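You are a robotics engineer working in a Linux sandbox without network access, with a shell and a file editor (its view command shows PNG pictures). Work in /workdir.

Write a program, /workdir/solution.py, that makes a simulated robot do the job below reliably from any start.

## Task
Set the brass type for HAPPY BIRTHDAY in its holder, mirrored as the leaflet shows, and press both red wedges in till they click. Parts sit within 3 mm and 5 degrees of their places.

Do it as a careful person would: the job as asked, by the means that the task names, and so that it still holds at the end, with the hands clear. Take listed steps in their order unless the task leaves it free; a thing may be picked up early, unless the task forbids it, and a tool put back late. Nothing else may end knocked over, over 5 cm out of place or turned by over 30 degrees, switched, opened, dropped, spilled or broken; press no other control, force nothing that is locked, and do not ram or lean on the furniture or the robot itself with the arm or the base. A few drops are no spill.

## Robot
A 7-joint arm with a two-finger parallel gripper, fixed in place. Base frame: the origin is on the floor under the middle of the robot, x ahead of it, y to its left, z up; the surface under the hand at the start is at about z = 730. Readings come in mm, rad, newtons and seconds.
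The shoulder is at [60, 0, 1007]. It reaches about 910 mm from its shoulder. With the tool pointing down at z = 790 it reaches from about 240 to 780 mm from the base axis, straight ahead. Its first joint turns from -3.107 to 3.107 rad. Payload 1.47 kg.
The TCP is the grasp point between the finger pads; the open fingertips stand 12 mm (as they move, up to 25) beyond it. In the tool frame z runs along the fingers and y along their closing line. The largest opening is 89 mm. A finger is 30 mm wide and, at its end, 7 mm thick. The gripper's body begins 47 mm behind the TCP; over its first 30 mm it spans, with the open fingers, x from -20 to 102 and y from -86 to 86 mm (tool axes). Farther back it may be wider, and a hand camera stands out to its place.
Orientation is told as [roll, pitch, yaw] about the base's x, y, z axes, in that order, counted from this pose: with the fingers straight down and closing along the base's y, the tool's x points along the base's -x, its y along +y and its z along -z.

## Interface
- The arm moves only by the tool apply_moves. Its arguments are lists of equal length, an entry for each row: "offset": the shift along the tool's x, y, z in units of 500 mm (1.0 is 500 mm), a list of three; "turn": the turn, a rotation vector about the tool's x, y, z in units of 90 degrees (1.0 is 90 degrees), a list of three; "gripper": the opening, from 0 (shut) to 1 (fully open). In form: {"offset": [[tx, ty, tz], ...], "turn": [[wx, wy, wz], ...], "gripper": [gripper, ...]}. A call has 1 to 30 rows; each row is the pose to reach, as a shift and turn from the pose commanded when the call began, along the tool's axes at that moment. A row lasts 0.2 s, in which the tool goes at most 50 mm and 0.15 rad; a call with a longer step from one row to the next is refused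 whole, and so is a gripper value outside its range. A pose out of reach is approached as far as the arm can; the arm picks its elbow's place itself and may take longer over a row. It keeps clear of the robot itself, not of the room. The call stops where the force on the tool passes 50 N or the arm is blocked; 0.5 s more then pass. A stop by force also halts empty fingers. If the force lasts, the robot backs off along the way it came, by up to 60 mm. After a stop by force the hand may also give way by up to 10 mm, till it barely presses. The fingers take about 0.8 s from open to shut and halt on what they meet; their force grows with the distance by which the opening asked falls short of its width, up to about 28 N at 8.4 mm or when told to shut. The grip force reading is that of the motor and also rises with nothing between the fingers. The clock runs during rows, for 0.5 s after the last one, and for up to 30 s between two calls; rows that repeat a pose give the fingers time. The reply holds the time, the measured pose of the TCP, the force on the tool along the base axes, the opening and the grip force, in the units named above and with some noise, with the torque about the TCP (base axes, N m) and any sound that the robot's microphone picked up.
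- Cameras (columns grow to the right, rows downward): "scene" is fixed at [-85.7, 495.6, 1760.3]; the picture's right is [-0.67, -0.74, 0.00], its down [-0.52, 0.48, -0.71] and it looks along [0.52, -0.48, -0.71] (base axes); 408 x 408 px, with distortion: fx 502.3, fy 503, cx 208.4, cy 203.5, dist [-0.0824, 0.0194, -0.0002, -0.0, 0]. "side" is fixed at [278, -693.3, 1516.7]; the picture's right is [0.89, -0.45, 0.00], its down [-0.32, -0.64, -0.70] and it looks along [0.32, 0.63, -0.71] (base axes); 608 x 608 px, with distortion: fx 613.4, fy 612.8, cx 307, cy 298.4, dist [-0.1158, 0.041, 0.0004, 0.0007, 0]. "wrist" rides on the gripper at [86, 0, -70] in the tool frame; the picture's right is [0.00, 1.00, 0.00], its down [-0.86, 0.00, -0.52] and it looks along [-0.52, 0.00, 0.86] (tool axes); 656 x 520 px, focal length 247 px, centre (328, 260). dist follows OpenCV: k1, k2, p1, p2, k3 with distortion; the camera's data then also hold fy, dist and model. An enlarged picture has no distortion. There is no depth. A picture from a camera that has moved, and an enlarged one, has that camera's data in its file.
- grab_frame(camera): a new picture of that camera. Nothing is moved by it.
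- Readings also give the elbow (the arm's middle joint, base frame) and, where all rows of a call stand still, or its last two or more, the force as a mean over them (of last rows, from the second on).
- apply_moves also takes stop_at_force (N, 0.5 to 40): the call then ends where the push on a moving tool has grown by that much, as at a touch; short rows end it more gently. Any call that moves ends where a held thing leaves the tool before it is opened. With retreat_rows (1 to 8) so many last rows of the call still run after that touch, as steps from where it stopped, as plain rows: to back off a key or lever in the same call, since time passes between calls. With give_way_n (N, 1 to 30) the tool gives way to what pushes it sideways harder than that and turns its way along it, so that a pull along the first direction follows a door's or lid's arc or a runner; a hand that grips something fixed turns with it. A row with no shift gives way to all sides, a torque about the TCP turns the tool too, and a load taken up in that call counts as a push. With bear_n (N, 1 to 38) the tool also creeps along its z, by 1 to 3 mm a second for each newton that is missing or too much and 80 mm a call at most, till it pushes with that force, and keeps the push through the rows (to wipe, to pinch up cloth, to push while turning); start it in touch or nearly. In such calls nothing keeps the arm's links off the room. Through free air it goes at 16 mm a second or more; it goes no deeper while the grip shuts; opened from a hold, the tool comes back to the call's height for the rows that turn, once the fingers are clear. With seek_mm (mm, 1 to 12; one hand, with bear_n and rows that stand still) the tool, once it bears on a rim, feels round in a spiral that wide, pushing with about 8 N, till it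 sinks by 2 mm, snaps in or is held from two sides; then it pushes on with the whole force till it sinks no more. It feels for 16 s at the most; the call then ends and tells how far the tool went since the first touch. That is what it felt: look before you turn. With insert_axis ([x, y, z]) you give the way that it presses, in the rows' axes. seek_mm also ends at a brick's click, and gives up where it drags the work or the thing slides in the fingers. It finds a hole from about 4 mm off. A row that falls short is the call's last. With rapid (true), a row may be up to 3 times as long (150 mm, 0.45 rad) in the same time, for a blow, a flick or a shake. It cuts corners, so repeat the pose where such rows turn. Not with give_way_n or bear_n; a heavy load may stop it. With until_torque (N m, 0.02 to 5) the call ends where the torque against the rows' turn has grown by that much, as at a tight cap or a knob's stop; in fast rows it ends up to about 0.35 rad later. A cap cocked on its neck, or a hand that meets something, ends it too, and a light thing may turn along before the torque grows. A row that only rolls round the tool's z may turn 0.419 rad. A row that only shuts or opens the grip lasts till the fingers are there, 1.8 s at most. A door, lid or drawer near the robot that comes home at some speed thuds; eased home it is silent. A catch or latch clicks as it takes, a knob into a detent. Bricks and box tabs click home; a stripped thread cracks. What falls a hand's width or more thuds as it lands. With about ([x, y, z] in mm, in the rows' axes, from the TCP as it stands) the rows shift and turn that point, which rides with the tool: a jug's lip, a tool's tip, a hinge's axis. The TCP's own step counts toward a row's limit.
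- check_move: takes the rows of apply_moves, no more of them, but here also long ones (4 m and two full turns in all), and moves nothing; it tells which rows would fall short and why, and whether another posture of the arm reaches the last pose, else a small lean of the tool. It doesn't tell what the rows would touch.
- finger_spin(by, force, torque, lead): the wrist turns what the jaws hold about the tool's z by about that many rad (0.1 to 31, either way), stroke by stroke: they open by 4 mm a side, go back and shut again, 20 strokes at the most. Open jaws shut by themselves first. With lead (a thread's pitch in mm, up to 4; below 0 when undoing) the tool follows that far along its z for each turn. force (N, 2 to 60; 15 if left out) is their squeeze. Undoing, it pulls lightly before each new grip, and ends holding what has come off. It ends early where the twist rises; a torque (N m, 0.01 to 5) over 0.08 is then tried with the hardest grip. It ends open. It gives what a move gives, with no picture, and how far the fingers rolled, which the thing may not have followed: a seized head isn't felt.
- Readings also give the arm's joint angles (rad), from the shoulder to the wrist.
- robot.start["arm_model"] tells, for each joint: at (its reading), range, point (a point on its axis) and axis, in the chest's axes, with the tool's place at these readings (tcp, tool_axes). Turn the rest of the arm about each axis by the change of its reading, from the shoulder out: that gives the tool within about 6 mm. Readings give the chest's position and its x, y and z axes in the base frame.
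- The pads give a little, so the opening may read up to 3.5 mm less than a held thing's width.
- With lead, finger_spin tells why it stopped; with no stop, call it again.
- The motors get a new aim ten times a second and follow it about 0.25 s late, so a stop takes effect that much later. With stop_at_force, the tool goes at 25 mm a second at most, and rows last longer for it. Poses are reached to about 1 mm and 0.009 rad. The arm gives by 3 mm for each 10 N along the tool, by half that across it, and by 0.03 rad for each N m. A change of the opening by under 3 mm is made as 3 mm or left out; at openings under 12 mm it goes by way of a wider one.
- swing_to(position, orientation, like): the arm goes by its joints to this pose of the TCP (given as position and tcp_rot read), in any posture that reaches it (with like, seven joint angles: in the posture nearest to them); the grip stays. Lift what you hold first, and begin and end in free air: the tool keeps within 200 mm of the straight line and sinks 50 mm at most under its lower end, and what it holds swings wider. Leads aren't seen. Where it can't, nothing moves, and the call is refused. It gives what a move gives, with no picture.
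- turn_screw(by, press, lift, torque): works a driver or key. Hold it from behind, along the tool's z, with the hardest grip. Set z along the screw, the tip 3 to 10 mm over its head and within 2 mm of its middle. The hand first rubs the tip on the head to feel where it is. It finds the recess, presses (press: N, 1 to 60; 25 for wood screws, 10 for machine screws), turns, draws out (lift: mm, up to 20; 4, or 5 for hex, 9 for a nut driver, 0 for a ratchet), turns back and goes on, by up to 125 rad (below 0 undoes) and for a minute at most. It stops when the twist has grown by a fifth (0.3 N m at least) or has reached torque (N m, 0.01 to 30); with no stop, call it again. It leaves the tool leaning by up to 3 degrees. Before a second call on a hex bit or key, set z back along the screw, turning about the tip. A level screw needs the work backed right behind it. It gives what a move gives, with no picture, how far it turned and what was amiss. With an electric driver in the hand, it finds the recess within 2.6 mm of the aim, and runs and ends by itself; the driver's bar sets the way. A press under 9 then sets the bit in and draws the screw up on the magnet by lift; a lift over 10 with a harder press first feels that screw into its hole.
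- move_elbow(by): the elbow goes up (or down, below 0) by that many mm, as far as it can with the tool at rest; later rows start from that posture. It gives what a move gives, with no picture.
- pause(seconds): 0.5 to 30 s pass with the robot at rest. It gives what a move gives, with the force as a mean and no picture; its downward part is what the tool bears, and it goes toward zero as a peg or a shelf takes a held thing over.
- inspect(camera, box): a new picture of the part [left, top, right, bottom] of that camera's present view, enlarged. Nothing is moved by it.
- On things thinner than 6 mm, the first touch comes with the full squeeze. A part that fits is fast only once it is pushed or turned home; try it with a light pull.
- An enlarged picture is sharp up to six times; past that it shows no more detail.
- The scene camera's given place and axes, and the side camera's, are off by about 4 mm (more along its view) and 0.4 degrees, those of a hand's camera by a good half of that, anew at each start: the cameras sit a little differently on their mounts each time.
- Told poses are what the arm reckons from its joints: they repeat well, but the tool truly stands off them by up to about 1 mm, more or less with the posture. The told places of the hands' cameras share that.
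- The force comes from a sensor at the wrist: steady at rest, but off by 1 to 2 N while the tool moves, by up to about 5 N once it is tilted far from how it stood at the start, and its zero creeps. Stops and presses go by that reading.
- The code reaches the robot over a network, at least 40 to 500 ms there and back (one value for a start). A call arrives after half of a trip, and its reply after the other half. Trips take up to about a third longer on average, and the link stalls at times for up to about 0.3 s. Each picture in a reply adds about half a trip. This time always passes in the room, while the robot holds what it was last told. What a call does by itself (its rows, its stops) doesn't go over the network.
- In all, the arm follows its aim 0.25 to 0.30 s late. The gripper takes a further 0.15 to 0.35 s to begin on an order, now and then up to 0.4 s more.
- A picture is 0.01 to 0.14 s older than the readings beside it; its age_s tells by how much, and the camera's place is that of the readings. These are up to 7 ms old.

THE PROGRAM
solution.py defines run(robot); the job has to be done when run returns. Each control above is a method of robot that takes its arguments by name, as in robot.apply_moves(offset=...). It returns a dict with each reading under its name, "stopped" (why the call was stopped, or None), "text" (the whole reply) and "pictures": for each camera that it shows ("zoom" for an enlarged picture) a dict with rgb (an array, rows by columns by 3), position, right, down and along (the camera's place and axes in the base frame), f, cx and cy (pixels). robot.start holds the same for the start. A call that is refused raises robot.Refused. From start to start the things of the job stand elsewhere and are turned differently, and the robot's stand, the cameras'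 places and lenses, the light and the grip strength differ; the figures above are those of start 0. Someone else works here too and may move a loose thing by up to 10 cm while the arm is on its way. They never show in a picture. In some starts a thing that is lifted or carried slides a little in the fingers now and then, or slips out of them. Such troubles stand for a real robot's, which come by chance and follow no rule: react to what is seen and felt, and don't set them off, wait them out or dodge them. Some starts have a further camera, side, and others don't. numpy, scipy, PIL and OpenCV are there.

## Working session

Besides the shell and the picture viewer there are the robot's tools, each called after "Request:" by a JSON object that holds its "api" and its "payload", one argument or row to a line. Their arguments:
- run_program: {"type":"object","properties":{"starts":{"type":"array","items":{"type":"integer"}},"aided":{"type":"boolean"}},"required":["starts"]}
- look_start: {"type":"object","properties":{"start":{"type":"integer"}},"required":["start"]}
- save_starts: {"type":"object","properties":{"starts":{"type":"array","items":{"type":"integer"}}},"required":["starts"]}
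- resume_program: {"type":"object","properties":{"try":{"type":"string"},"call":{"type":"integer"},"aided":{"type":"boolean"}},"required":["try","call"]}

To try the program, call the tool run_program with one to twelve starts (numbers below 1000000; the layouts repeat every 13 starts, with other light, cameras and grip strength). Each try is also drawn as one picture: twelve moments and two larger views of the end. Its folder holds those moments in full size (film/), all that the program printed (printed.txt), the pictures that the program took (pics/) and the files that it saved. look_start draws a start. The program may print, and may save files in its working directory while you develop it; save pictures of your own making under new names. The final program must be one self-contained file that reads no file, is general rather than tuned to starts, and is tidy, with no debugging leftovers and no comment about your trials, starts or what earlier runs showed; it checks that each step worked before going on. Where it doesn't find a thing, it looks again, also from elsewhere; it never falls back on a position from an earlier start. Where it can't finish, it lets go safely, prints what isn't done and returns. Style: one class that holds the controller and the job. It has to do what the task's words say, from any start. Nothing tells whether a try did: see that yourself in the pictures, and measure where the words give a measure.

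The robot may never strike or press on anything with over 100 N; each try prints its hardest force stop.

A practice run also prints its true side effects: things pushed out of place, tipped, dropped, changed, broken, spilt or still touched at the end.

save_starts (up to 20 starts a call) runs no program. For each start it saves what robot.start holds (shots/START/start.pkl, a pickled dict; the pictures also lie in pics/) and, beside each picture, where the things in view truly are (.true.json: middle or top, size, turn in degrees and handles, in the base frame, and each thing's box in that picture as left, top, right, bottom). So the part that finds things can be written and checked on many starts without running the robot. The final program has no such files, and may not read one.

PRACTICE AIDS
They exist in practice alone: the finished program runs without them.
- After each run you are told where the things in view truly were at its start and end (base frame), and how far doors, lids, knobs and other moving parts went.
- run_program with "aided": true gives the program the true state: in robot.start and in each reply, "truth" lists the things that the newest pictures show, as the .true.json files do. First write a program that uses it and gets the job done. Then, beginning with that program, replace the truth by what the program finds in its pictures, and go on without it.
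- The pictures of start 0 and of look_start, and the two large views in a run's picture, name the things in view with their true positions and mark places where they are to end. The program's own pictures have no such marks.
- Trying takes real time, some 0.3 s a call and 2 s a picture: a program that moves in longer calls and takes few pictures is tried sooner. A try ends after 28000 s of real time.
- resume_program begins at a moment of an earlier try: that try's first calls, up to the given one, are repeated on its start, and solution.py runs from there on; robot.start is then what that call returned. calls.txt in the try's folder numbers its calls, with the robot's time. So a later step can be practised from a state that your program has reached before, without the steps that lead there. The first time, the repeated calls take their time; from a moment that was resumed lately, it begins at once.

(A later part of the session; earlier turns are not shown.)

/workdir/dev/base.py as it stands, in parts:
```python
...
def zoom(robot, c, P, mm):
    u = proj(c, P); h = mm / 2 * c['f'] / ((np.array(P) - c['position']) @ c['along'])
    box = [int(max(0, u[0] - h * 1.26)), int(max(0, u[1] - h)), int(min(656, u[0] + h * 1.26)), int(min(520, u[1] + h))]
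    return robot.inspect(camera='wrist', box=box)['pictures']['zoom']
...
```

View /tmp/ends.jpg

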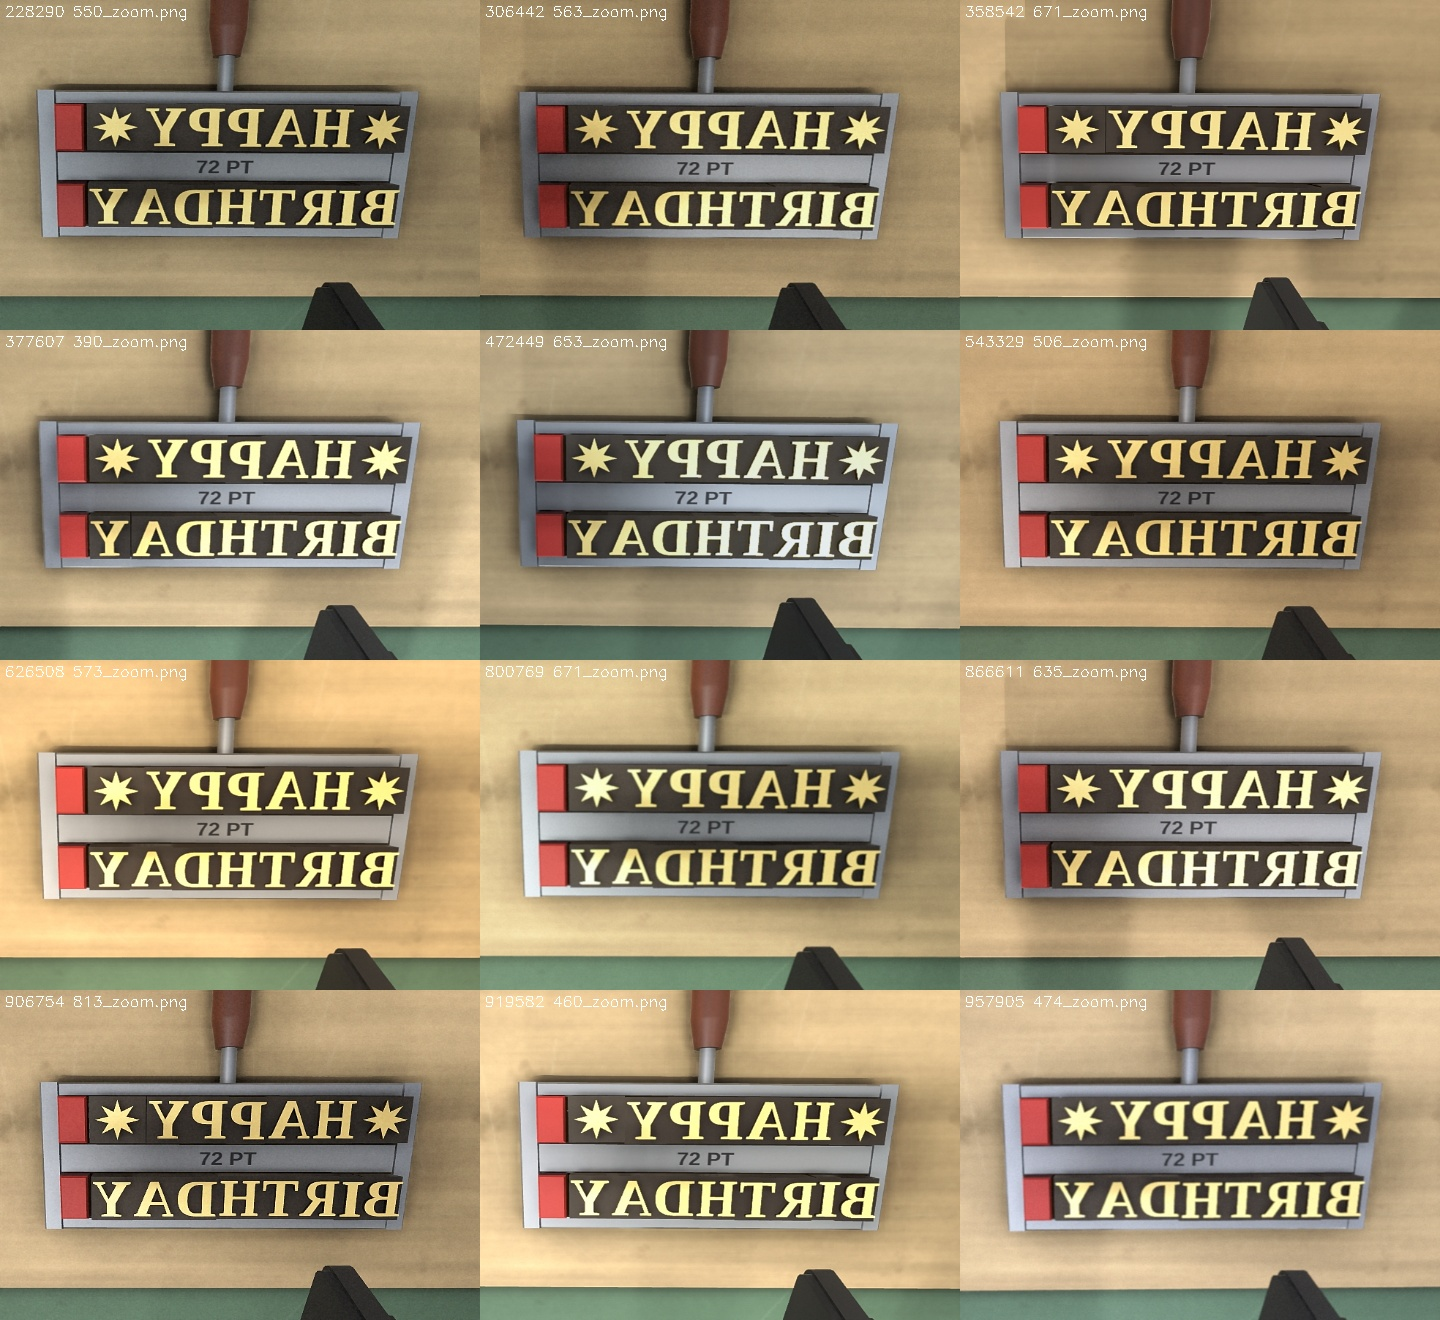

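Request:
{"api": "run_program", "payload": {
  "starts": [631512,412345,733331,285714,999001,154321,876543,345678,567891,707070,818181,246802]
}}

```text
start 631512: the program ran to its end; ended at 1681 s after 987 calls; force stops 0; side effects: none; picture: runs/043_start631512/film.png
truly, at the start (base frame, mm): star type middle [483.0, -36.0, 747.0], turned 42.0 degrees; letter h type middle [480.0, 32.0, 745.0], turned 87.0 degrees; letter a type middle [473.0, -196.0, 741.0], turned 157.0 degrees; letter p type middle [707.0, -191.0, 751.0], turned 96.0 degrees; letter p type middle [511.0, 172.0, 751.0], turned 104.0 degrees; letter y type middle [693.0, 323.0, 751.0], turned 5.0 degrees; star type middle [686.0, -350.0, 746.0], turned 60.0 degrees; letter b type middle [738.0, 192.0, 751.0], turned -179.0 degrees; letter i type middle [624.0, -152.0, 751.0], turned 99.0 degrees; letter r type middle [607.0, -321.0, 751.0], turned 22.0 degrees; letter t type middle [759.0, 108.0, 739.0], turned 0.0 degrees; letter h type middle [502.0, 319.0, 751.0], turned -138.0 degrees; letter d type middle [772.0, 289.0, 743.0], turned 92.0 degrees; letter a type middle [666.0, -161.0, 751.0], turned 96.0 degrees; letter y type middle [620.0, -225.0, 751.0], turned 5.0 degrees; locking wedge middle [688.0, 185.0, 746.0], turned -67.0 degrees
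truly, at the end (base frame, mm): star type middle [608.0, -77.0, 759.0], turned 90.0 degrees; letter h type middle [563.0, -9.0, 759.0], turned -90.0 degrees; letter a type middle [564.0, 33.0, 759.0], turned -90.0 degrees; letter p type middle [608.0, 7.0, 759.0], turned -90.0 degrees; letter p type middle [608.0, -12.0, 759.0], turned -90.0 degrees; letter y type middle [608.0, 26.0, 759.0], turned -90.0 degrees; star type middle [608.0, 50.0, 759.0], turned 90.0 degrees; letter b type middle [564.0, -81.0, 759.0], turned -90.0 degrees; letter i type middle [563.0, -65.0, 759.0], turned -90.0 degrees; letter r type middle [563.0, -49.0, 759.0], turned -90.0 degrees; letter t type middle [564.0, -29.0, 759.0], turned -90.0 degrees; letter h type middle [608.0, -53.0, 759.0], turned -90.0 degrees; letter d type middle [564.0, 11.0, 759.0], turned -90.0 degrees; letter a type middle [608.0, -32.0, 759.0], turned -90.0 degrees; letter y type middle [564.0, 54.0, 759.0], turned -90.0 degrees; locking wedge middle [564.0, 73.0, 757.0], turned 90.0 degrees
Starting afresh: the part slipped out of the fingers.
Starting afresh: the arm stopped on its way (stopped in row 6: the held thing left the tool; the commanded pose is now the measured one).
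Starting afresh: the arm stopped on its way (stopped in row 6: the held thing left the tool; the commanded pose is now the measured one).
Starting afresh: the arm stopped on its way (stopped in row 9: the held thing left the tool; the commanded pose is now the measured one).
Starting afresh: the part slipped out of the fingers.
Starting afresh: the arm stopped on its way (stopped in row 15: the held thing left the tool; the commanded pose is now the measured one).
Starting afresh: the arm stopped on its way (stopped in row 18: the held thing left the tool; the commanded pose is now the measured one).
Starting afresh: the arm stopped on its way (stopped in row 13: the held thing left the tool; the commanded pose is now the measured one).
Both rows are set and locked.

start 412345: the program ran to its end; ended at 1123 s after 561 calls; force stops 0; side effects: none; picture: runs/043_start412345/film.png
truly, at the start (base frame, mm): star type middle [483.0, -36.0, 747.0], turned 42.0 degrees; letter h type middle [480.0, 32.0, 745.0], turned 87.0 degrees; letter a type middle [473.0, -196.0, 741.0], turned 157.0 degrees; letter p type middle [707.0, -191.0, 751.0], turned 96.0 degrees; letter p type middle [511.0, 172.0, 751.0], turned 104.0 degrees; letter y type middle [693.0, 323.0, 751.0], turned 5.0 degrees; star type middle [686.0, -350.0, 746.0], turned 60.0 degrees; letter b type middle [738.0, 192.0, 751.0], turned -179.0 degrees; letter i type middle [624.0, -152.0, 751.0], turned 99.0 degrees; letter r type middle [607.0, -321.0, 751.0], turned 22.0 degrees; letter t type middle [759.0, 108.0, 739.0], turned 0.0 degrees; letter h type middle [502.0, 319.0, 751.0], turned -138.0 degrees; letter d type middle [772.0, 289.0, 743.0], turned 92.0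 degrees; letter a type middle [666.0, -161.0, 751.0], turned 96.0 degrees; letter y type middle [620.0, -225.0, 751.0], turned 5.0 degrees; locking wedge middle [688.0, 185.0, 746.0], turned -67.0 degrees
truly, at the end (base frame, mm): star type middle [608.0, -77.0, 759.0], turned -90.0 degrees; letter h type middle [564.0, -9.0, 759.0], turned -90.0 degrees; letter a type middle [564.0, 33.0, 759.0], turned -90.0 degrees; letter p type middle [609.0, 7.0, 759.0], turned -90.0 degrees; letter p type middle [609.0, -11.0, 759.0], turned -90.0 degrees; letter y type middle [609.0, 27.0, 759.0], turned -90.0 degrees; star type middle [608.0, 51.0, 759.0], turned -90.0 degrees; letter b type middle [564.0, -80.0, 759.0], turned -90.0 degrees; letter i type middle [564.0, -65.0, 759.0], turned -90.0 degrees; letter r type middle [564.0, -49.0, 759.0], turned -90.0 degrees; letter t type middle [564.0, -29.0, 759.0], turned -90.0 degrees; letter h type middle [608.0, -53.0, 759.0], turned -90.0 degrees; letter d type middle [564.0, 12.0, 759.0], turned -90.0 degrees; letter a type middle [608.0, -31.0, 759.0], turned -90.0 degrees; letter y type middle [564.0, 54.0, 759.0], turned -90.0 degrees; locking wedge middle [564.0, 73.0, 757.0], turned 90.0 degrees
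Starting afresh: the fingers did not get hold of a part as planned.
Both rows are set and locked.

start 733331: the program ran to its end; ended at 877 s after 600 calls; force stops 0; side effects: none; picture: runs/043_start733331/film.png
truly, at the start (base frame, mm): star type middle [511.0, 50.0, 751.0], turned -55.0 degrees; letter h type middle [502.0, 471.0, 751.0], turned -78.0 degrees; letter a type middle [637.0, -205.0, 741.0], turned -125.0 degrees; letter p type middle [653.0, -33.0, 751.0], turned -137.0 degrees; letter p type middle [473.0, 378.0, 743.0], turned 86.0 degrees; letter y type middle [512.0, 335.0, 751.0], turned -9.0 degrees; star type middle [602.0, -160.0, 751.0], turned 27.0 degrees; letter b type middle [629.0, 315.0, 751.0], turned 43.0 degrees; letter i type middle [612.0, -8.0, 751.0], turned 158.0 degrees; letter r type middle [503.0, 198.0, 751.0], turned -46.0 degrees; letter t type middle [565.0, 341.0, 751.0], turned -3.0 degrees; letter h type middle [560.0, 406.0, 751.0], turned -115.0 degrees; letter d type middle [562.0, 450.0, 751.0], turned 94.0 degrees; letter a type middle [737.0, -4.0, 751.0], turned 42.0 degrees; letter y type middle [738.0, -68.0, 751.0], turned -179.0 degrees; locking wedge middle [737.0, 292.0, 746.0], turned 4.0 degrees
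truly, at the end (base frame, mm): star type middle [608.0, 200.0, 759.0], turned 90.0 degrees; letter h type middle [564.0, 141.0, 759.0], turned -90.0 degrees; letter a type middle [564.0, 183.0, 759.0], turned -90.0 degrees; letter p type middle [608.0, 139.0, 759.0], turned -90.0 degrees; letter p type middle [608.0, 157.0, 759.0], turned -90.0 degrees; letter y type middle [564.0, 204.0, 759.0], turned -90.0 degrees; star type middle [608.0, 73.0, 759.0], turned 90.0 degrees; letter b type middle [563.0, 70.0, 759.0], turned -90.0 degrees; letter i type middle [564.0, 85.0, 759.0], turned 90.0 degrees; letter r type middle [563.0, 101.0, 759.0], turned -90.0 degrees; letter t type middle [563.0, 121.0, 759.0], turned -90.0 degrees; letter h type middle [608.0, 97.0, 759.0], turned -90.0 degrees; letter d type middle [563.0, 162.0, 759.0], turned -90.0 degrees; letter a type middle [607.0, 119.0, 759.0], turned -90.0 degrees; letter y type middle [608.0, 177.0, 759.0], turned -90.0 degrees; locking wedge middle [564.0, 223.0, 757.0], turned -90.0 degrees
Starting afresh: the part slipped out of the fingers.
Starting afresh: the part slipped out of the fingers.
Starting afresh: the arm stopped on its way (stopped in row 12: the held thing left the tool; the commanded pose is now the measured one).
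Both rows are set and locked.

start 285714: the program ran to its end; ended at 691 s after 425 calls; force stops 0; side effects: none; picture: runs/043_start285714/film.png
truly, at the start (base frame, mm): star type middle [511.0, -305.0, 751.0], turned 174.0 degrees; letter h type middle [672.0, 153.0, 751.0], turned 13.0 degrees; letter a type middle [522.0, -403.0, 751.0], turned 10.0 degrees; letter p type middle [764.0, -278.0, 739.0], turned 179.0 degrees; letter p type middle [574.0, 122.0, 751.0], turned -154.0 degrees; letter y type middle [528.0, 181.0, 751.0], turned -58.0 degrees; star type middle [609.0, -431.0, 751.0], turned 118.0 degrees; letter b type middle [735.0, 70.0, 751.0], turned -28.0 degrees; letter i type middle [733.0, -321.0, 751.0], turned 138.0 degrees; letter r type middle [580.0, -343.0, 751.0], turned -27.0 degrees; letter t type middle [599.0, 63.0, 751.0], turned 137.0 degrees; letter h type middle [507.0, 94.0, 751.0], turned -127.0 degrees; letter d type middle [759.0, 168.0, 746.0], turned 131.0 degrees; letter a type middle [690.0, -284.0, 751.0], turned 80.0 degrees; letter y type middle [643.0, -251.0, 751.0], turned -55.0 degrees; locking wedge middle [610.0, 12.0, 746.0], turned -93.0 degrees
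truly, at the end (base frame, mm): star type middle [608.0, -177.0, 759.0], turned 90.0 degrees; letter h type middle [607.0, -153.0, 759.0], turned -90.0 degrees; letter a type middle [564.0, -67.0, 759.0], turned -90.0 degrees; letter p type middle [608.0, -93.0, 759.0], turned -90.0 degrees; letter p type middle [608.0, -111.0, 759.0], turned -90.0 degrees; letter y type middle [608.0, -73.0, 759.0], turned -90.0 degrees; star type middle [608.0, -49.0, 759.0], turned 90.0 degrees; letter b type middle [564.0, -180.0, 759.0], turned -90.0 degrees; letter i type middle [563.0, -165.0, 759.0], turned 90.0 degrees; letter r type middle [564.0, -149.0, 759.0], turned -90.0 degrees; letter t type middle [564.0, -129.0, 759.0], turned -90.0 degrees; letter h type middle [564.0, -109.0, 759.0], turned -90.0 degrees; letter d type middle [564.0, -88.0, 759.0], turned -90.0 degrees; letter a type middle [608.0, -131.0, 759.0], turned -90.0 degrees; letter y type middle [564.0, -46.0, 759.0], turned -90.0 degrees; locking wedge middle [608.0, -27.0, 757.0], turned -90.0 degrees
Both rows are set and locked.

start 999001: the program ran to its end; ended at 904 s after 529 calls; force stops 0; side effects: none; picture: runs/043_start999001/film.png
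truly, at the start (base frame, mm): star type middle [470.0, -44.0, 743.0], turned -106.0 degrees; letter h type middle [466.0, 76.0, 743.0], turned 94.0 degrees; letter a type middle [604.0, -215.0, 741.0], turned -33.0 degrees; letter p type middle [629.0, -72.0, 751.0], turned 105.0 degrees; letter p type middle [580.0, 402.0, 751.0], turned 156.0 degrees; letter y type middle [505.0, 334.0, 751.0], turned 165.0 degrees; star type middle [567.0, -110.0, 751.0], turned 180.0 degrees; letter b type middle [660.0, 278.0, 751.0], turned -173.0 degrees; letter i type middle [737.0, -9.0, 751.0], turned -149.0 degrees; letter r type middle [684.0, -105.0, 751.0], turned 36.0 degrees; letter t type middle [707.0, 346.0, 751.0], turned -50.0 degrees; letter h type middle [510.0, 170.0, 751.0], turned -97.0 degrees; letter d type middle [563.0, 451.0, 751.0], turned -96.0 degrees; letter a type middle [675.0, -19.0, 751.0], turned -125.0 degrees; letter y type middle [580.0, -49.0, 751.0], turned -51.0 degrees; locking wedge middle [742.0, 277.0, 746.0], turned -32.0 degrees
truly, at the end (base frame, mm): star type middle [608.0, 201.0, 759.0], turned -90.0 degrees; letter h type middle [563.0, 141.0, 759.0], turned -90.0 degrees; letter a type middle [564.0, 183.0, 759.0], turned -90.0 degrees; letter p type middle [607.0, 157.0, 759.0], turned -90.0 degrees; letter p type middle [608.0, 139.0, 759.0], turned -90.0 degrees; letter y type middle [563.0, 204.0, 759.0], turned -90.0 degrees; star type middle [608.0, 73.0, 759.0], turned -90.0 degrees; letter b type middle [563.0, 70.0, 759.0], turned -90.0 degrees; letter i type middle [564.0, 85.0, 759.0], turned 90.0 degrees; letter r type middle [563.0, 101.0, 759.0], turned -90.0 degrees; letter t type middle [563.0,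 121.0, 759.0], turned -90.0 degrees; letter h type middle [608.0, 98.0, 759.0], turned -90.0 degrees; letter d type middle [563.0, 162.0, 759.0], turned -90.0 degrees; letter a type middle [608.0, 119.0, 759.0], turned -90.0 degrees; letter y type middle [608.0, 177.0, 759.0], turned -90.0 degrees; locking wedge middle [608.0, 223.0, 757.0], turned 90.0 degrees
Starting afresh: the fingers did not get hold of a part as planned.
Both rows are set and locked.

start 154321: the program ran to its end; ended at 1400 s after 895 calls; force stops 0; side effects: none; picture: runs/043_start154321/film.png
truly, at the start (base frame, mm): star type middle [483.0, -36.0, 747.0], turned 42.0 degrees; letter h type middle [480.0, 32.0, 745.0], turned 87.0 degrees; letter a type middle [473.0, -196.0, 741.0], turned 157.0 degrees; letter p type middle [707.0, -191.0, 751.0], turned 96.0 degrees; letter p type middle [511.0, 172.0, 751.0], turned 104.0 degrees; letter y type middle [693.0, 323.0, 751.0], turned 5.0 degrees; star type middle [686.0, -350.0, 746.0], turned 60.0 degrees; letter b type middle [738.0, 192.0, 751.0], turned -179.0 degrees; letter i type middle [624.0, -152.0, 751.0], turned 99.0 degrees; letter r type middle [607.0, -321.0, 751.0], turned 22.0 degrees; letter t type middle [759.0, 108.0, 739.0], turned 0.0 degrees; letter h type middle [502.0, 319.0, 751.0], turned -138.0 degrees; letter d type middle [772.0, 289.0, 743.0], turned 92.0 degrees; letter a type middle [666.0, -161.0, 751.0], turned 96.0 degrees; letter y type middle [620.0, -225.0, 751.0], turned 5.0 degrees; locking wedge middle [688.0, 185.0, 746.0], turned -67.0 degrees
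truly, at the end (base frame, mm): star type middle [607.0, -77.0, 759.0], turned -90.0 degrees; letter h type middle [564.0, -9.0, 759.0], turned -90.0 degrees; letter a type middle [564.0, 33.0, 759.0], turned -90.0 degrees; letter p type middle [607.0, -12.0, 759.0], turned -90.0 degrees; letter p type middle [608.0, 7.0, 759.0], turned -90.0 degrees; letter y type middle [607.0, 26.0, 759.0], turned -90.0 degrees; star type middle [608.0, 50.0, 759.0], turned -90.0 degrees; letter b type middle [563.0, -81.0, 759.0], turned -90.0 degrees; letter i type middle [563.0, -65.0, 759.0], turned -90.0 degrees; letter r type middle [564.0, -49.0, 759.0], turned -90.0 degrees; letter t type middle [564.0, -29.0, 759.0], turned -90.0 degrees; letter h type middle [607.0, -53.0, 759.0], turned -90.0 degrees; letter d type middle [564.0, 12.0, 759.0], turned -90.0 degrees; letter a type middle [607.0, -32.0, 759.0], turned -90.0 degrees; letter y type middle [564.0, 54.0, 759.0], turned -90.0 degrees; locking wedge middle [608.0, 73.0, 757.0], turned -90.0 degrees
Starting afresh: a part is not where it was.
Starting afresh: the arm stopped on its way (stopped in row 22: the held thing left the tool; the commanded pose is now the measured one).
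Starting afresh: the arm stopped on its way (stopped in row 7: the held thing left the tool; the commanded pose is now the measured one).
Starting afresh: the arm stopped on its way (stopped in row 19: the held thing left the tool; the commanded pose is now the measured one).
Starting afresh: the part slipped out of the fingers.
Starting afresh: the part slipped out of the fingers.
Both rows are set and locked.

start 876543: the program ran to its end; ended at 782 s after 465 calls; force stops 0; side effects: none; picture: runs/043_start876543/film.png
truly, at the start (base frame, mm): star type middle [501.0, -215.0, 751.0], turned -14.0 degrees; letter h type middle [512.0, 301.0, 751.0], turned -80.0 degrees; letter a type middle [571.0, -229.0, 751.0], turned -69.0 degrees; letter p type middle [637.0, -65.0, 751.0], turned 172.0 degrees; letter p type middle [566.0, 410.0, 751.0], turned -87.0 degrees; letter y type middle [470.0, 404.0, 743.0], turned 112.0 degrees; star type middle [516.0, -168.0, 751.0], turned -79.0 degrees; letter b type middle [743.0, 315.0, 751.0], turned 148.0 degrees; letter i type middle [708.0, -70.0, 751.0], turned 95.0 degrees; letter r type middle [768.0, -178.0, 743.0], turned -97.0 degrees; letter t type middle [665.0, 220.0, 751.0], turned -140.0 degrees; letter h type middle [724.0, 417.0, 751.0], turned 74.0 degrees; letter d type middle [646.0, 446.0, 740.0], turned -171.0 degrees; letter a type middle [585.0, -40.0, 751.0], turned 106.0 degrees; letter y type middle [568.0, -88.0, 751.0], turned 156.0 degrees; locking wedge middle [709.0, 252.0, 746.0], turned 86.0 degrees
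truly, at the end (base frame, mm): star type middle [607.0, 23.0, 759.0], turned -90.0 degrees; letter h type middle [564.0, 91.0, 759.0], turned -90.0 degrees; letter a type middle [608.0, 68.0, 759.0], turned -90.0 degrees; letter p type middle [608.0, 107.0, 759.0], turned -90.0 degrees; letter p type middle [608.0, 88.0, 759.0], turned -90.0 degrees; letter y type middle [564.0, 154.0, 759.0], turned -90.0 degrees; star type middle [608.0, 150.0, 759.0], turned 90.0 degrees; letter b type middle [563.0, 19.0, 759.0], turned -90.0 degrees; letter i type middle [563.0, 35.0, 759.0], turned -90.0 degrees; letter r type middle [564.0, 51.0, 759.0], turned -90.0 degrees; letter t type middle [564.0, 71.0, 759.0], turned -90.0 degrees; letter h type middle [608.0, 47.0, 759.0], turned -90.0 degrees; letter d type middle [564.0, 112.0, 759.0], turned -90.0 degrees; letter a type middle [564.0, 133.0, 759.0], turned -90.0 degrees; letter y type middle [608.0, 127.0, 759.0], turned -90.0 degrees; locking wedge middle [564.0, 173.0, 757.0], turned 90.0 degrees
Both rows are set and locked.

start 345678: the program ran to its end; ended at 707 s after 466 calls; force stops 0; side effects: none; picture: runs/043_start345678/film.png
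truly, at the start (base frame, mm): star type middle [532.0, 148.0, 746.0], turned -86.0 degrees; letter h type middle [560.0, 285.0, 751.0], turned -20.0 degrees; letter a type middle [670.0, -166.0, 751.0], turned -67.0 degrees; letter p type middle [665.0, -36.0, 751.0], turned 79.0 degrees; letter p type middle [556.0, 194.0, 751.0], turned 144.0 degrees; letter y type middle [582.0, 392.0, 751.0], turned -19.0 degrees; star type middle [530.0, 85.0, 746.0], turned -59.0 degrees; letter b type middle [746.0, 326.0, 751.0], turned 3.0 degrees; letter i type middle [783.0, -60.0, 751.0], turned 119.0 degrees; letter r type middle [532.0, -144.0, 746.0], turned -135.0 degrees; letter t type middle [638.0, 306.0, 751.0], turned 13.0 degrees; letter h type middle [592.0, 474.0, 751.0], turned 35.0 degrees; letter d type middle [677.0, 482.0, 748.0], turned 147.0 degrees; letter a type middle [702.0, 22.0, 751.0], turned 9.0 degrees; letter y type middle [617.0, -23.0, 751.0], turned 178.0 degrees; locking wedge middle [652.0, 8.0, 746.0], turned 16.0 degrees
truly, at the end (base frame, mm): star type middle [657.0, 74.0, 759.0], turned 90.0 degrees; letter h type middle [614.0, 141.0, 759.0], turned -90.0 degrees; letter a type middle [658.0, 119.0, 759.0], turned -90.0 degrees; letter p type middle [658.0, 139.0, 759.0], turned -90.0 degrees; letter p type middle [658.0, 157.0, 759.0], turned -90.0 degrees; letter y type middle [658.0, 177.0, 759.0], turned -90.0 degrees; star type middle [658.0, 201.0, 759.0], turned -90.0 degrees; letter b type middle [614.0, 70.0, 759.0], turned -90.0 degrees; letter i type middle [614.0, 86.0, 759.0], turned 90.0 degrees; letter r type middle [613.0, 102.0, 759.0], turned -90.0 degrees; letter t type middle [614.0, 121.0, 759.0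], turned -90.0 degrees; letter h type middle [658.0, 98.0, 759.0], turned -90.0 degrees; letter d type middle [613.0, 162.0, 759.0], turned -90.0 degrees; letter a type middle [614.0, 183.0, 759.0], turned -90.0 degrees; letter y type middle [614.0, 204.0, 759.0], turned -90.0 degrees; locking wedge middle [658.0, 223.0, 757.0], turned 90.0 degrees
Starting afresh: something lies where nothing was.
Both rows are set and locked.

start 567891: the program ran to its end; ended at 1088 s after 519 calls; force stops 0; side effects: none; picture: runs/043_start567891/film.png
truly, at the start (base frame, mm): star type middle [766.0, -255.0, 743.0], turned -97.0 degrees; letter h type middle [498.0, 253.0, 751.0], turned 126.0 degrees; letter a type middle [566.0, -270.0, 751.0], turned -116.0 degrees; letter p type middle [624.0, -77.0, 751.0], turned 95.0 degrees; letter p type middle [584.0, 386.0, 747.0], turned 28.0 degrees; letter y type middle [511.0, 151.0, 751.0], turned -147.0 degrees; star type middle [512.0, -91.0, 751.0], turned -23.0 degrees; letter b type middle [655.0, 223.0, 751.0], turned 94.0 degrees; letter i type middle [757.0, -133.0, 736.0], turned 180.0 degrees; letter r type middle [476.0, -227.0, 740.0], turned 47.0 degrees; letter t type middle [736.0, 170.0, 751.0], turned -147.0 degrees; letter h type middle [531.0, 361.0, 751.0], turned -1.0 degrees; letter d type middle [715.0, 331.0, 751.0], turned -117.0 degrees; letter a type middle [610.0, 205.0, 751.0], turned 40.0 degrees; letter y type middle [620.0, -175.0, 751.0], turned 5.0 degrees; locking wedge middle [755.0, -78.0, 737.0], turned 2.0 degrees
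truly, at the end (base frame, mm): star type middle [608.0, 100.0, 759.0], turned -90.0 degrees; letter h type middle [608.0, -3.0, 759.0], turned -90.0 degrees; letter a type middle [564.0, 83.0, 759.0], turned -90.0 degrees; letter p type middle [608.0, 39.0, 759.0], turned -90.0 degrees; letter p type middle [608.0, 57.0, 759.0], turned -90.0 degrees; letter y type middle [608.0, 77.0, 759.0], turned -90.0 degrees; star type middle [608.0, -27.0, 759.0], turned -90.0 degrees; letter b type middle [563.0, -31.0, 759.0], turned -90.0 degrees; letter i type middle [564.0, -15.0, 759.0], turned 90.0 degrees; letter r type middle [563.0, 1.0, 759.0], turned -90.0 degrees; letter t type middle [563.0, 21.0, 759.0], turned -90.0 degrees; letter h type middle [564.0, 41.0, 759.0], turned -90.0 degrees; letter d type middle [563.0, 62.0, 759.0], turned -90.0 degrees; letter a type middle [608.0, 19.0, 759.0], turned -90.0 degrees; letter y type middle [564.0, 104.0, 759.0], turned -90.0 degrees; locking wedge middle [564.0, 123.0, 757.0], turned -90.0 degrees
Both rows are set and locked.

start 707070: the program ran to its end; ended at 782 s after 518 calls; force stops 0; side effects: none; picture: runs/043_start707070/film.png
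truly, at the start (base frame, mm): star type middle [511.0, -305.0, 751.0], turned 174.0 degrees; letter h type middle [672.0, 153.0, 751.0], turned 13.0 degrees; letter a type middle [522.0, -403.0, 751.0], turned 10.0 degrees; letter p type middle [764.0, -278.0, 739.0], turned 179.0 degrees; letter p type middle [574.0, 122.0, 751.0], turned -154.0 degrees; letter y type middle [528.0, 181.0, 751.0], turned -58.0 degrees; star type middle [609.0, -431.0, 751.0], turned 118.0 degrees; letter b type middle [735.0, 70.0, 751.0], turned -28.0 degrees; letter i type middle [733.0, -321.0, 751.0], turned 138.0 degrees; letter r type middle [580.0, -343.0, 751.0], turned -27.0 degrees; letter t type middle [599.0, 63.0, 751.0], turned 137.0 degrees; letter h type middle [507.0, 94.0, 751.0], turned -127.0 degrees; letter d type middle [759.0, 168.0, 746.0], turned 131.0 degrees; letter a type middle [690.0, -284.0, 751.0], turned 80.0 degrees; letter y type middle [643.0, -251.0, 751.0], turned -55.0 degrees; locking wedge middle [610.0, 12.0, 746.0], turned -93.0 degrees
truly, at the end (base frame, mm): star type middle [607.0, -177.0, 759.0], turned 90.0 degrees; letter h type middle [607.0, -153.0, 759.0], turned -90.0 degrees; letter a type middle [608.0, -131.0, 759.0], turned -90.0 degrees; letter p type middle [608.0, -93.0, 759.0], turned -90.0 degrees; letter p type middle [608.0, -111.0, 759.0], turned -90.0 degrees; letter y type middle [564.0, -46.0, 759.0], turned -90.0 degrees; star type middle [608.0, -50.0, 759.0], turned -90.0 degrees; letter b type middle [564.0, -181.0, 759.0], turned -90.0 degrees; letter i type middle [563.0, -165.0, 759.0], turned -90.0 degrees; letter r type middle [564.0, -149.0, 759.0], turned -90.0 degrees; letter t type middle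 [564.0, -129.0, 759.0], turned -90.0 degrees; letter h type middle [563.0, -109.0, 759.0], turned -90.0 degrees; letter d type middle [563.0, -88.0, 759.0], turned -90.0 degrees; letter a type middle [563.0, -67.0, 759.0], turned -90.0 degrees; letter y type middle [608.0, -73.0, 759.0], turned -90.0 degrees; locking wedge middle [564.0, -27.0, 757.0], turned -90.0 degrees
Starting afresh: the arm stopped on its way (stopped in row 4: the held thing left the tool; the commanded pose is now the measured one).
Both rows are set and locked.

start 818181: the program ran to its end; ended at 643 s after 424 calls; force stops 0; side effects: none; picture: runs/043_start818181/film.png
truly, at the start (base frame, mm): star type middle [511.0, -305.0, 751.0], turned 174.0 degrees; letter h type middle [672.0, 153.0, 751.0], turned 13.0 degrees; letter a type middle [522.0, -403.0, 751.0], turned 10.0 degrees; letter p type middle [764.0, -278.0, 739.0], turned 179.0 degrees; letter p type middle [574.0, 122.0, 751.0], turned -154.0 degrees; letter y type middle [528.0, 181.0, 751.0], turned -58.0 degrees; star type middle [609.0, -431.0, 751.0], turned 118.0 degrees; letter b type middle [735.0, 70.0, 751.0], turned -28.0 degrees; letter i type middle [733.0, -321.0, 751.0], turned 138.0 degrees; letter r type middle [580.0, -343.0, 751.0], turned -27.0 degrees; letter t type middle [599.0, 63.0, 751.0], turned 137.0 degrees; letter h type middle [507.0, 94.0, 751.0], turned -127.0 degrees; letter d type middle [759.0, 168.0, 746.0], turned 131.0 degrees; letter a type middle [690.0, -284.0, 751.0], turned 80.0 degrees; letter y type middle [643.0, -251.0, 751.0], turned -55.0 degrees; locking wedge middle [610.0, 12.0, 746.0], turned -93.0 degrees
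truly, at the end (base frame, mm): star type middle [608.0, -177.0, 759.0], turned -90.0 degrees; letter h type middle [608.0, -153.0, 759.0], turned -90.0 degrees; letter a type middle [608.0, -131.0, 759.0], turned -90.0 degrees; letter p type middle [608.0, -93.0, 759.0], turned -90.0 degrees; letter p type middle [608.0, -111.0, 759.0], turned -90.0 degrees; letter y type middle [564.0, -46.0, 759.0], turned -90.0 degrees; star type middle [609.0, -49.0, 759.0], turned 90.0 degrees; letter b type middle [563.0, -180.0, 759.0], turned -90.0 degrees; letter i type middle [564.0, -165.0, 759.0], turned -90.0 degrees; letter r type middle [564.0, -149.0, 759.0], turned -90.0 degrees; letter t type middle [563.0, -129.0, 759.0], turned -90.0 degrees; letter h type middle [564.0, -109.0, 759.0], turned -90.0 degrees; letter d type middle [564.0, -88.0, 759.0], turned -90.0 degrees; letter a type middle [564.0, -67.0, 759.0], turned -90.0 degrees; letter y type middle [608.0, -73.0, 759.0], turned -90.0 degrees; locking wedge middle [608.0, -27.0, 757.0], turned -90.0 degrees
Both rows are set and locked.

start 246802: the program ran to its end; ended at 1003 s after 552 calls; force stops 0; side effects: none; picture: runs/043_start246802/film.png
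truly, at the start (base frame, mm): star type middle [499.0, -149.0, 751.0], turned 104.0 degrees; letter h type middle [534.0, 367.0, 751.0], turned -125.0 degrees; letter a type middle [589.0, -224.0, 751.0], turned 132.0 degrees; letter p type middle [635.0, -30.0, 751.0], turned -110.0 degrees; letter p type middle [508.0, 175.0, 751.0], turned -63.0 degrees; letter y type middle [732.0, 450.0, 743.0], turned 168.0 degrees; star type middle [695.0, -145.0, 751.0], turned 88.0 degrees; letter b type middle [700.0, 315.0, 751.0], turned -92.0 degrees; letter i type middle [693.0, -29.0, 751.0], turned 89.0 degrees; letter r type middle [519.0, -66.0, 751.0], turned -6.0 degrees; letter t type middle [690.0, 269.0, 751.0], turned 107.0 degrees; letter h type middle [639.0, 455.0, 740.0], turned 70.0 degrees; letter d type middle [670.0, 453.0, 740.0], turned -85.0 degrees; letter a type middle [716.0, -82.0, 751.0], turned 117.0 degrees; letter y type middle [620.0, -125.0, 751.0], turned 5.0 degrees; locking wedge middle [613.0, 273.0, 746.0], turned 31.0 degrees
truly, at the end (base frame, mm): star type middle [608.0, 23.0, 759.0], turned 90.0 degrees; letter h type middle [607.0, 47.0, 759.0], turned -90.0 degrees; letter a type middle [563.0, 133.0, 759.0], turned -90.0 degrees; letter p type middle [608.0, 89.0, 759.0], turned -90.0 degrees; letter p type middle [608.0, 107.0, 759.0], turned -90.0 degrees; letter y type middle [564.0, 154.0, 759.0], turned -90.0 degrees; star type middle [608.0, 150.0, 759.0], turned -90.0 degrees; letter b type middle [564.0, 19.0, 759.0], turned -90.0 degrees; letter i type middle [563.0, 35.0, 759.0], turned -90.0 degrees; letter r type middle [564.0, 51.0, 759.0], turned -90.0 degrees; letter t type middle [564.0, 71.0, 759.0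], turned -90.0 degrees; letter h type middle [563.0, 91.0, 759.0], turned -90.0 degrees; letter d type middle [564.0, 112.0, 759.0], turned -90.0 degrees; letter a type middle [608.0, 69.0, 759.0], turned -90.0 degrees; letter y type middle [608.0, 127.0, 759.0], turned -90.0 degrees; locking wedge middle [564.0, 173.0, 757.0], turned -90.0 degrees
Starting afresh: a part is not where it was.
Both rows are set and locked.
```

```bash
cd /workdir && python - <<'E'
import glob,cv2,numpy as np,os
ims=[]
for d in sorted(glob.glob('runs/043_*')):
    f=max(glob.glob(d+'/pics/*zoom.png'),key=lambda p:int(os.path.basename(p).split('_')[0]))
    im=cv2.resize(cv2.imread(f),(420,290)); cv2.putText(im,d[14:],(4,16),0,.5,(255,255,255),1); ims.append(im)
cv2.imwrite('/tmp/ends.jpg',np.vstack([np.hstack(ims[i:i+3]) for i in range(0,12,3)]))
E
cat runs/04[23]_*/printed.txt | sed 's/row [0-9]*/row N/' | sort | uniq -c; echo "tries with drops: $(grep -l 'left the tool\|slipped out' runs/04[23]_*/printed.txt | wc -l)"; cmp solution.py /tmp/solution_v36.py && cmp solution.py runs/043_start246802/solution.py && echo same
```

```text
     24 Both rows are set and locked.
      2 Starting afresh: a part is not where it was.
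      1 Starting afresh: something lies where nothing was.
     22 Starting afresh: the arm stopped on its way (stopped in row N: the held thing left the tool; the commanded pose is now the measured one).
      2 Starting afresh: the fingers did not get hold of a part as planned.
     10 Starting afresh: the part slipped out of the fingers.
tries with drops: 9
same
```

View /tmp/ends.jpg

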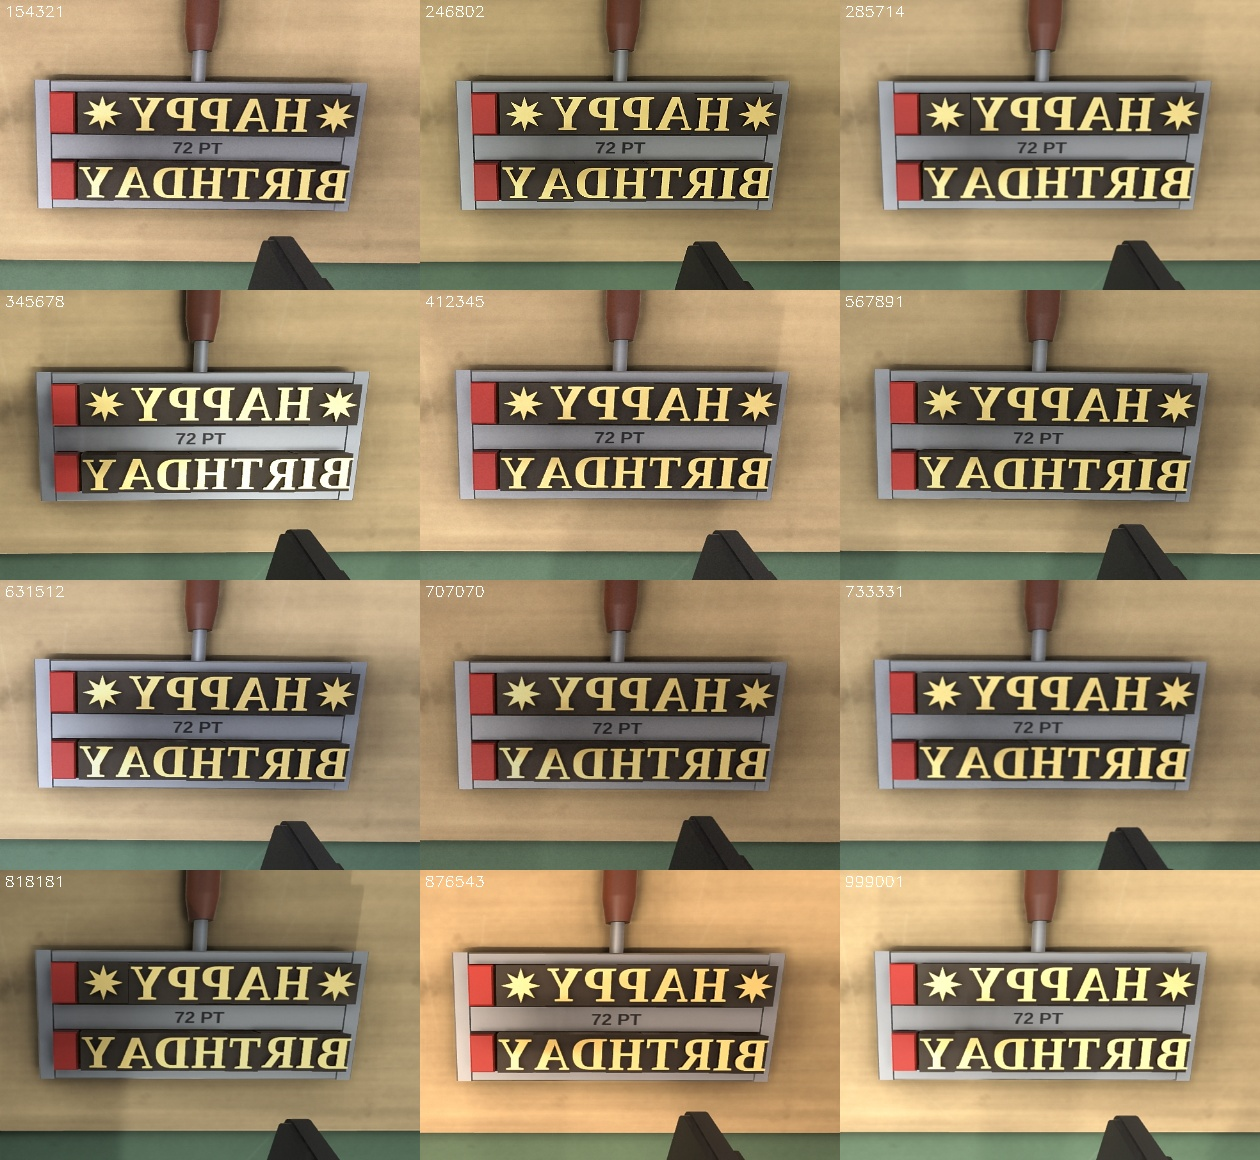

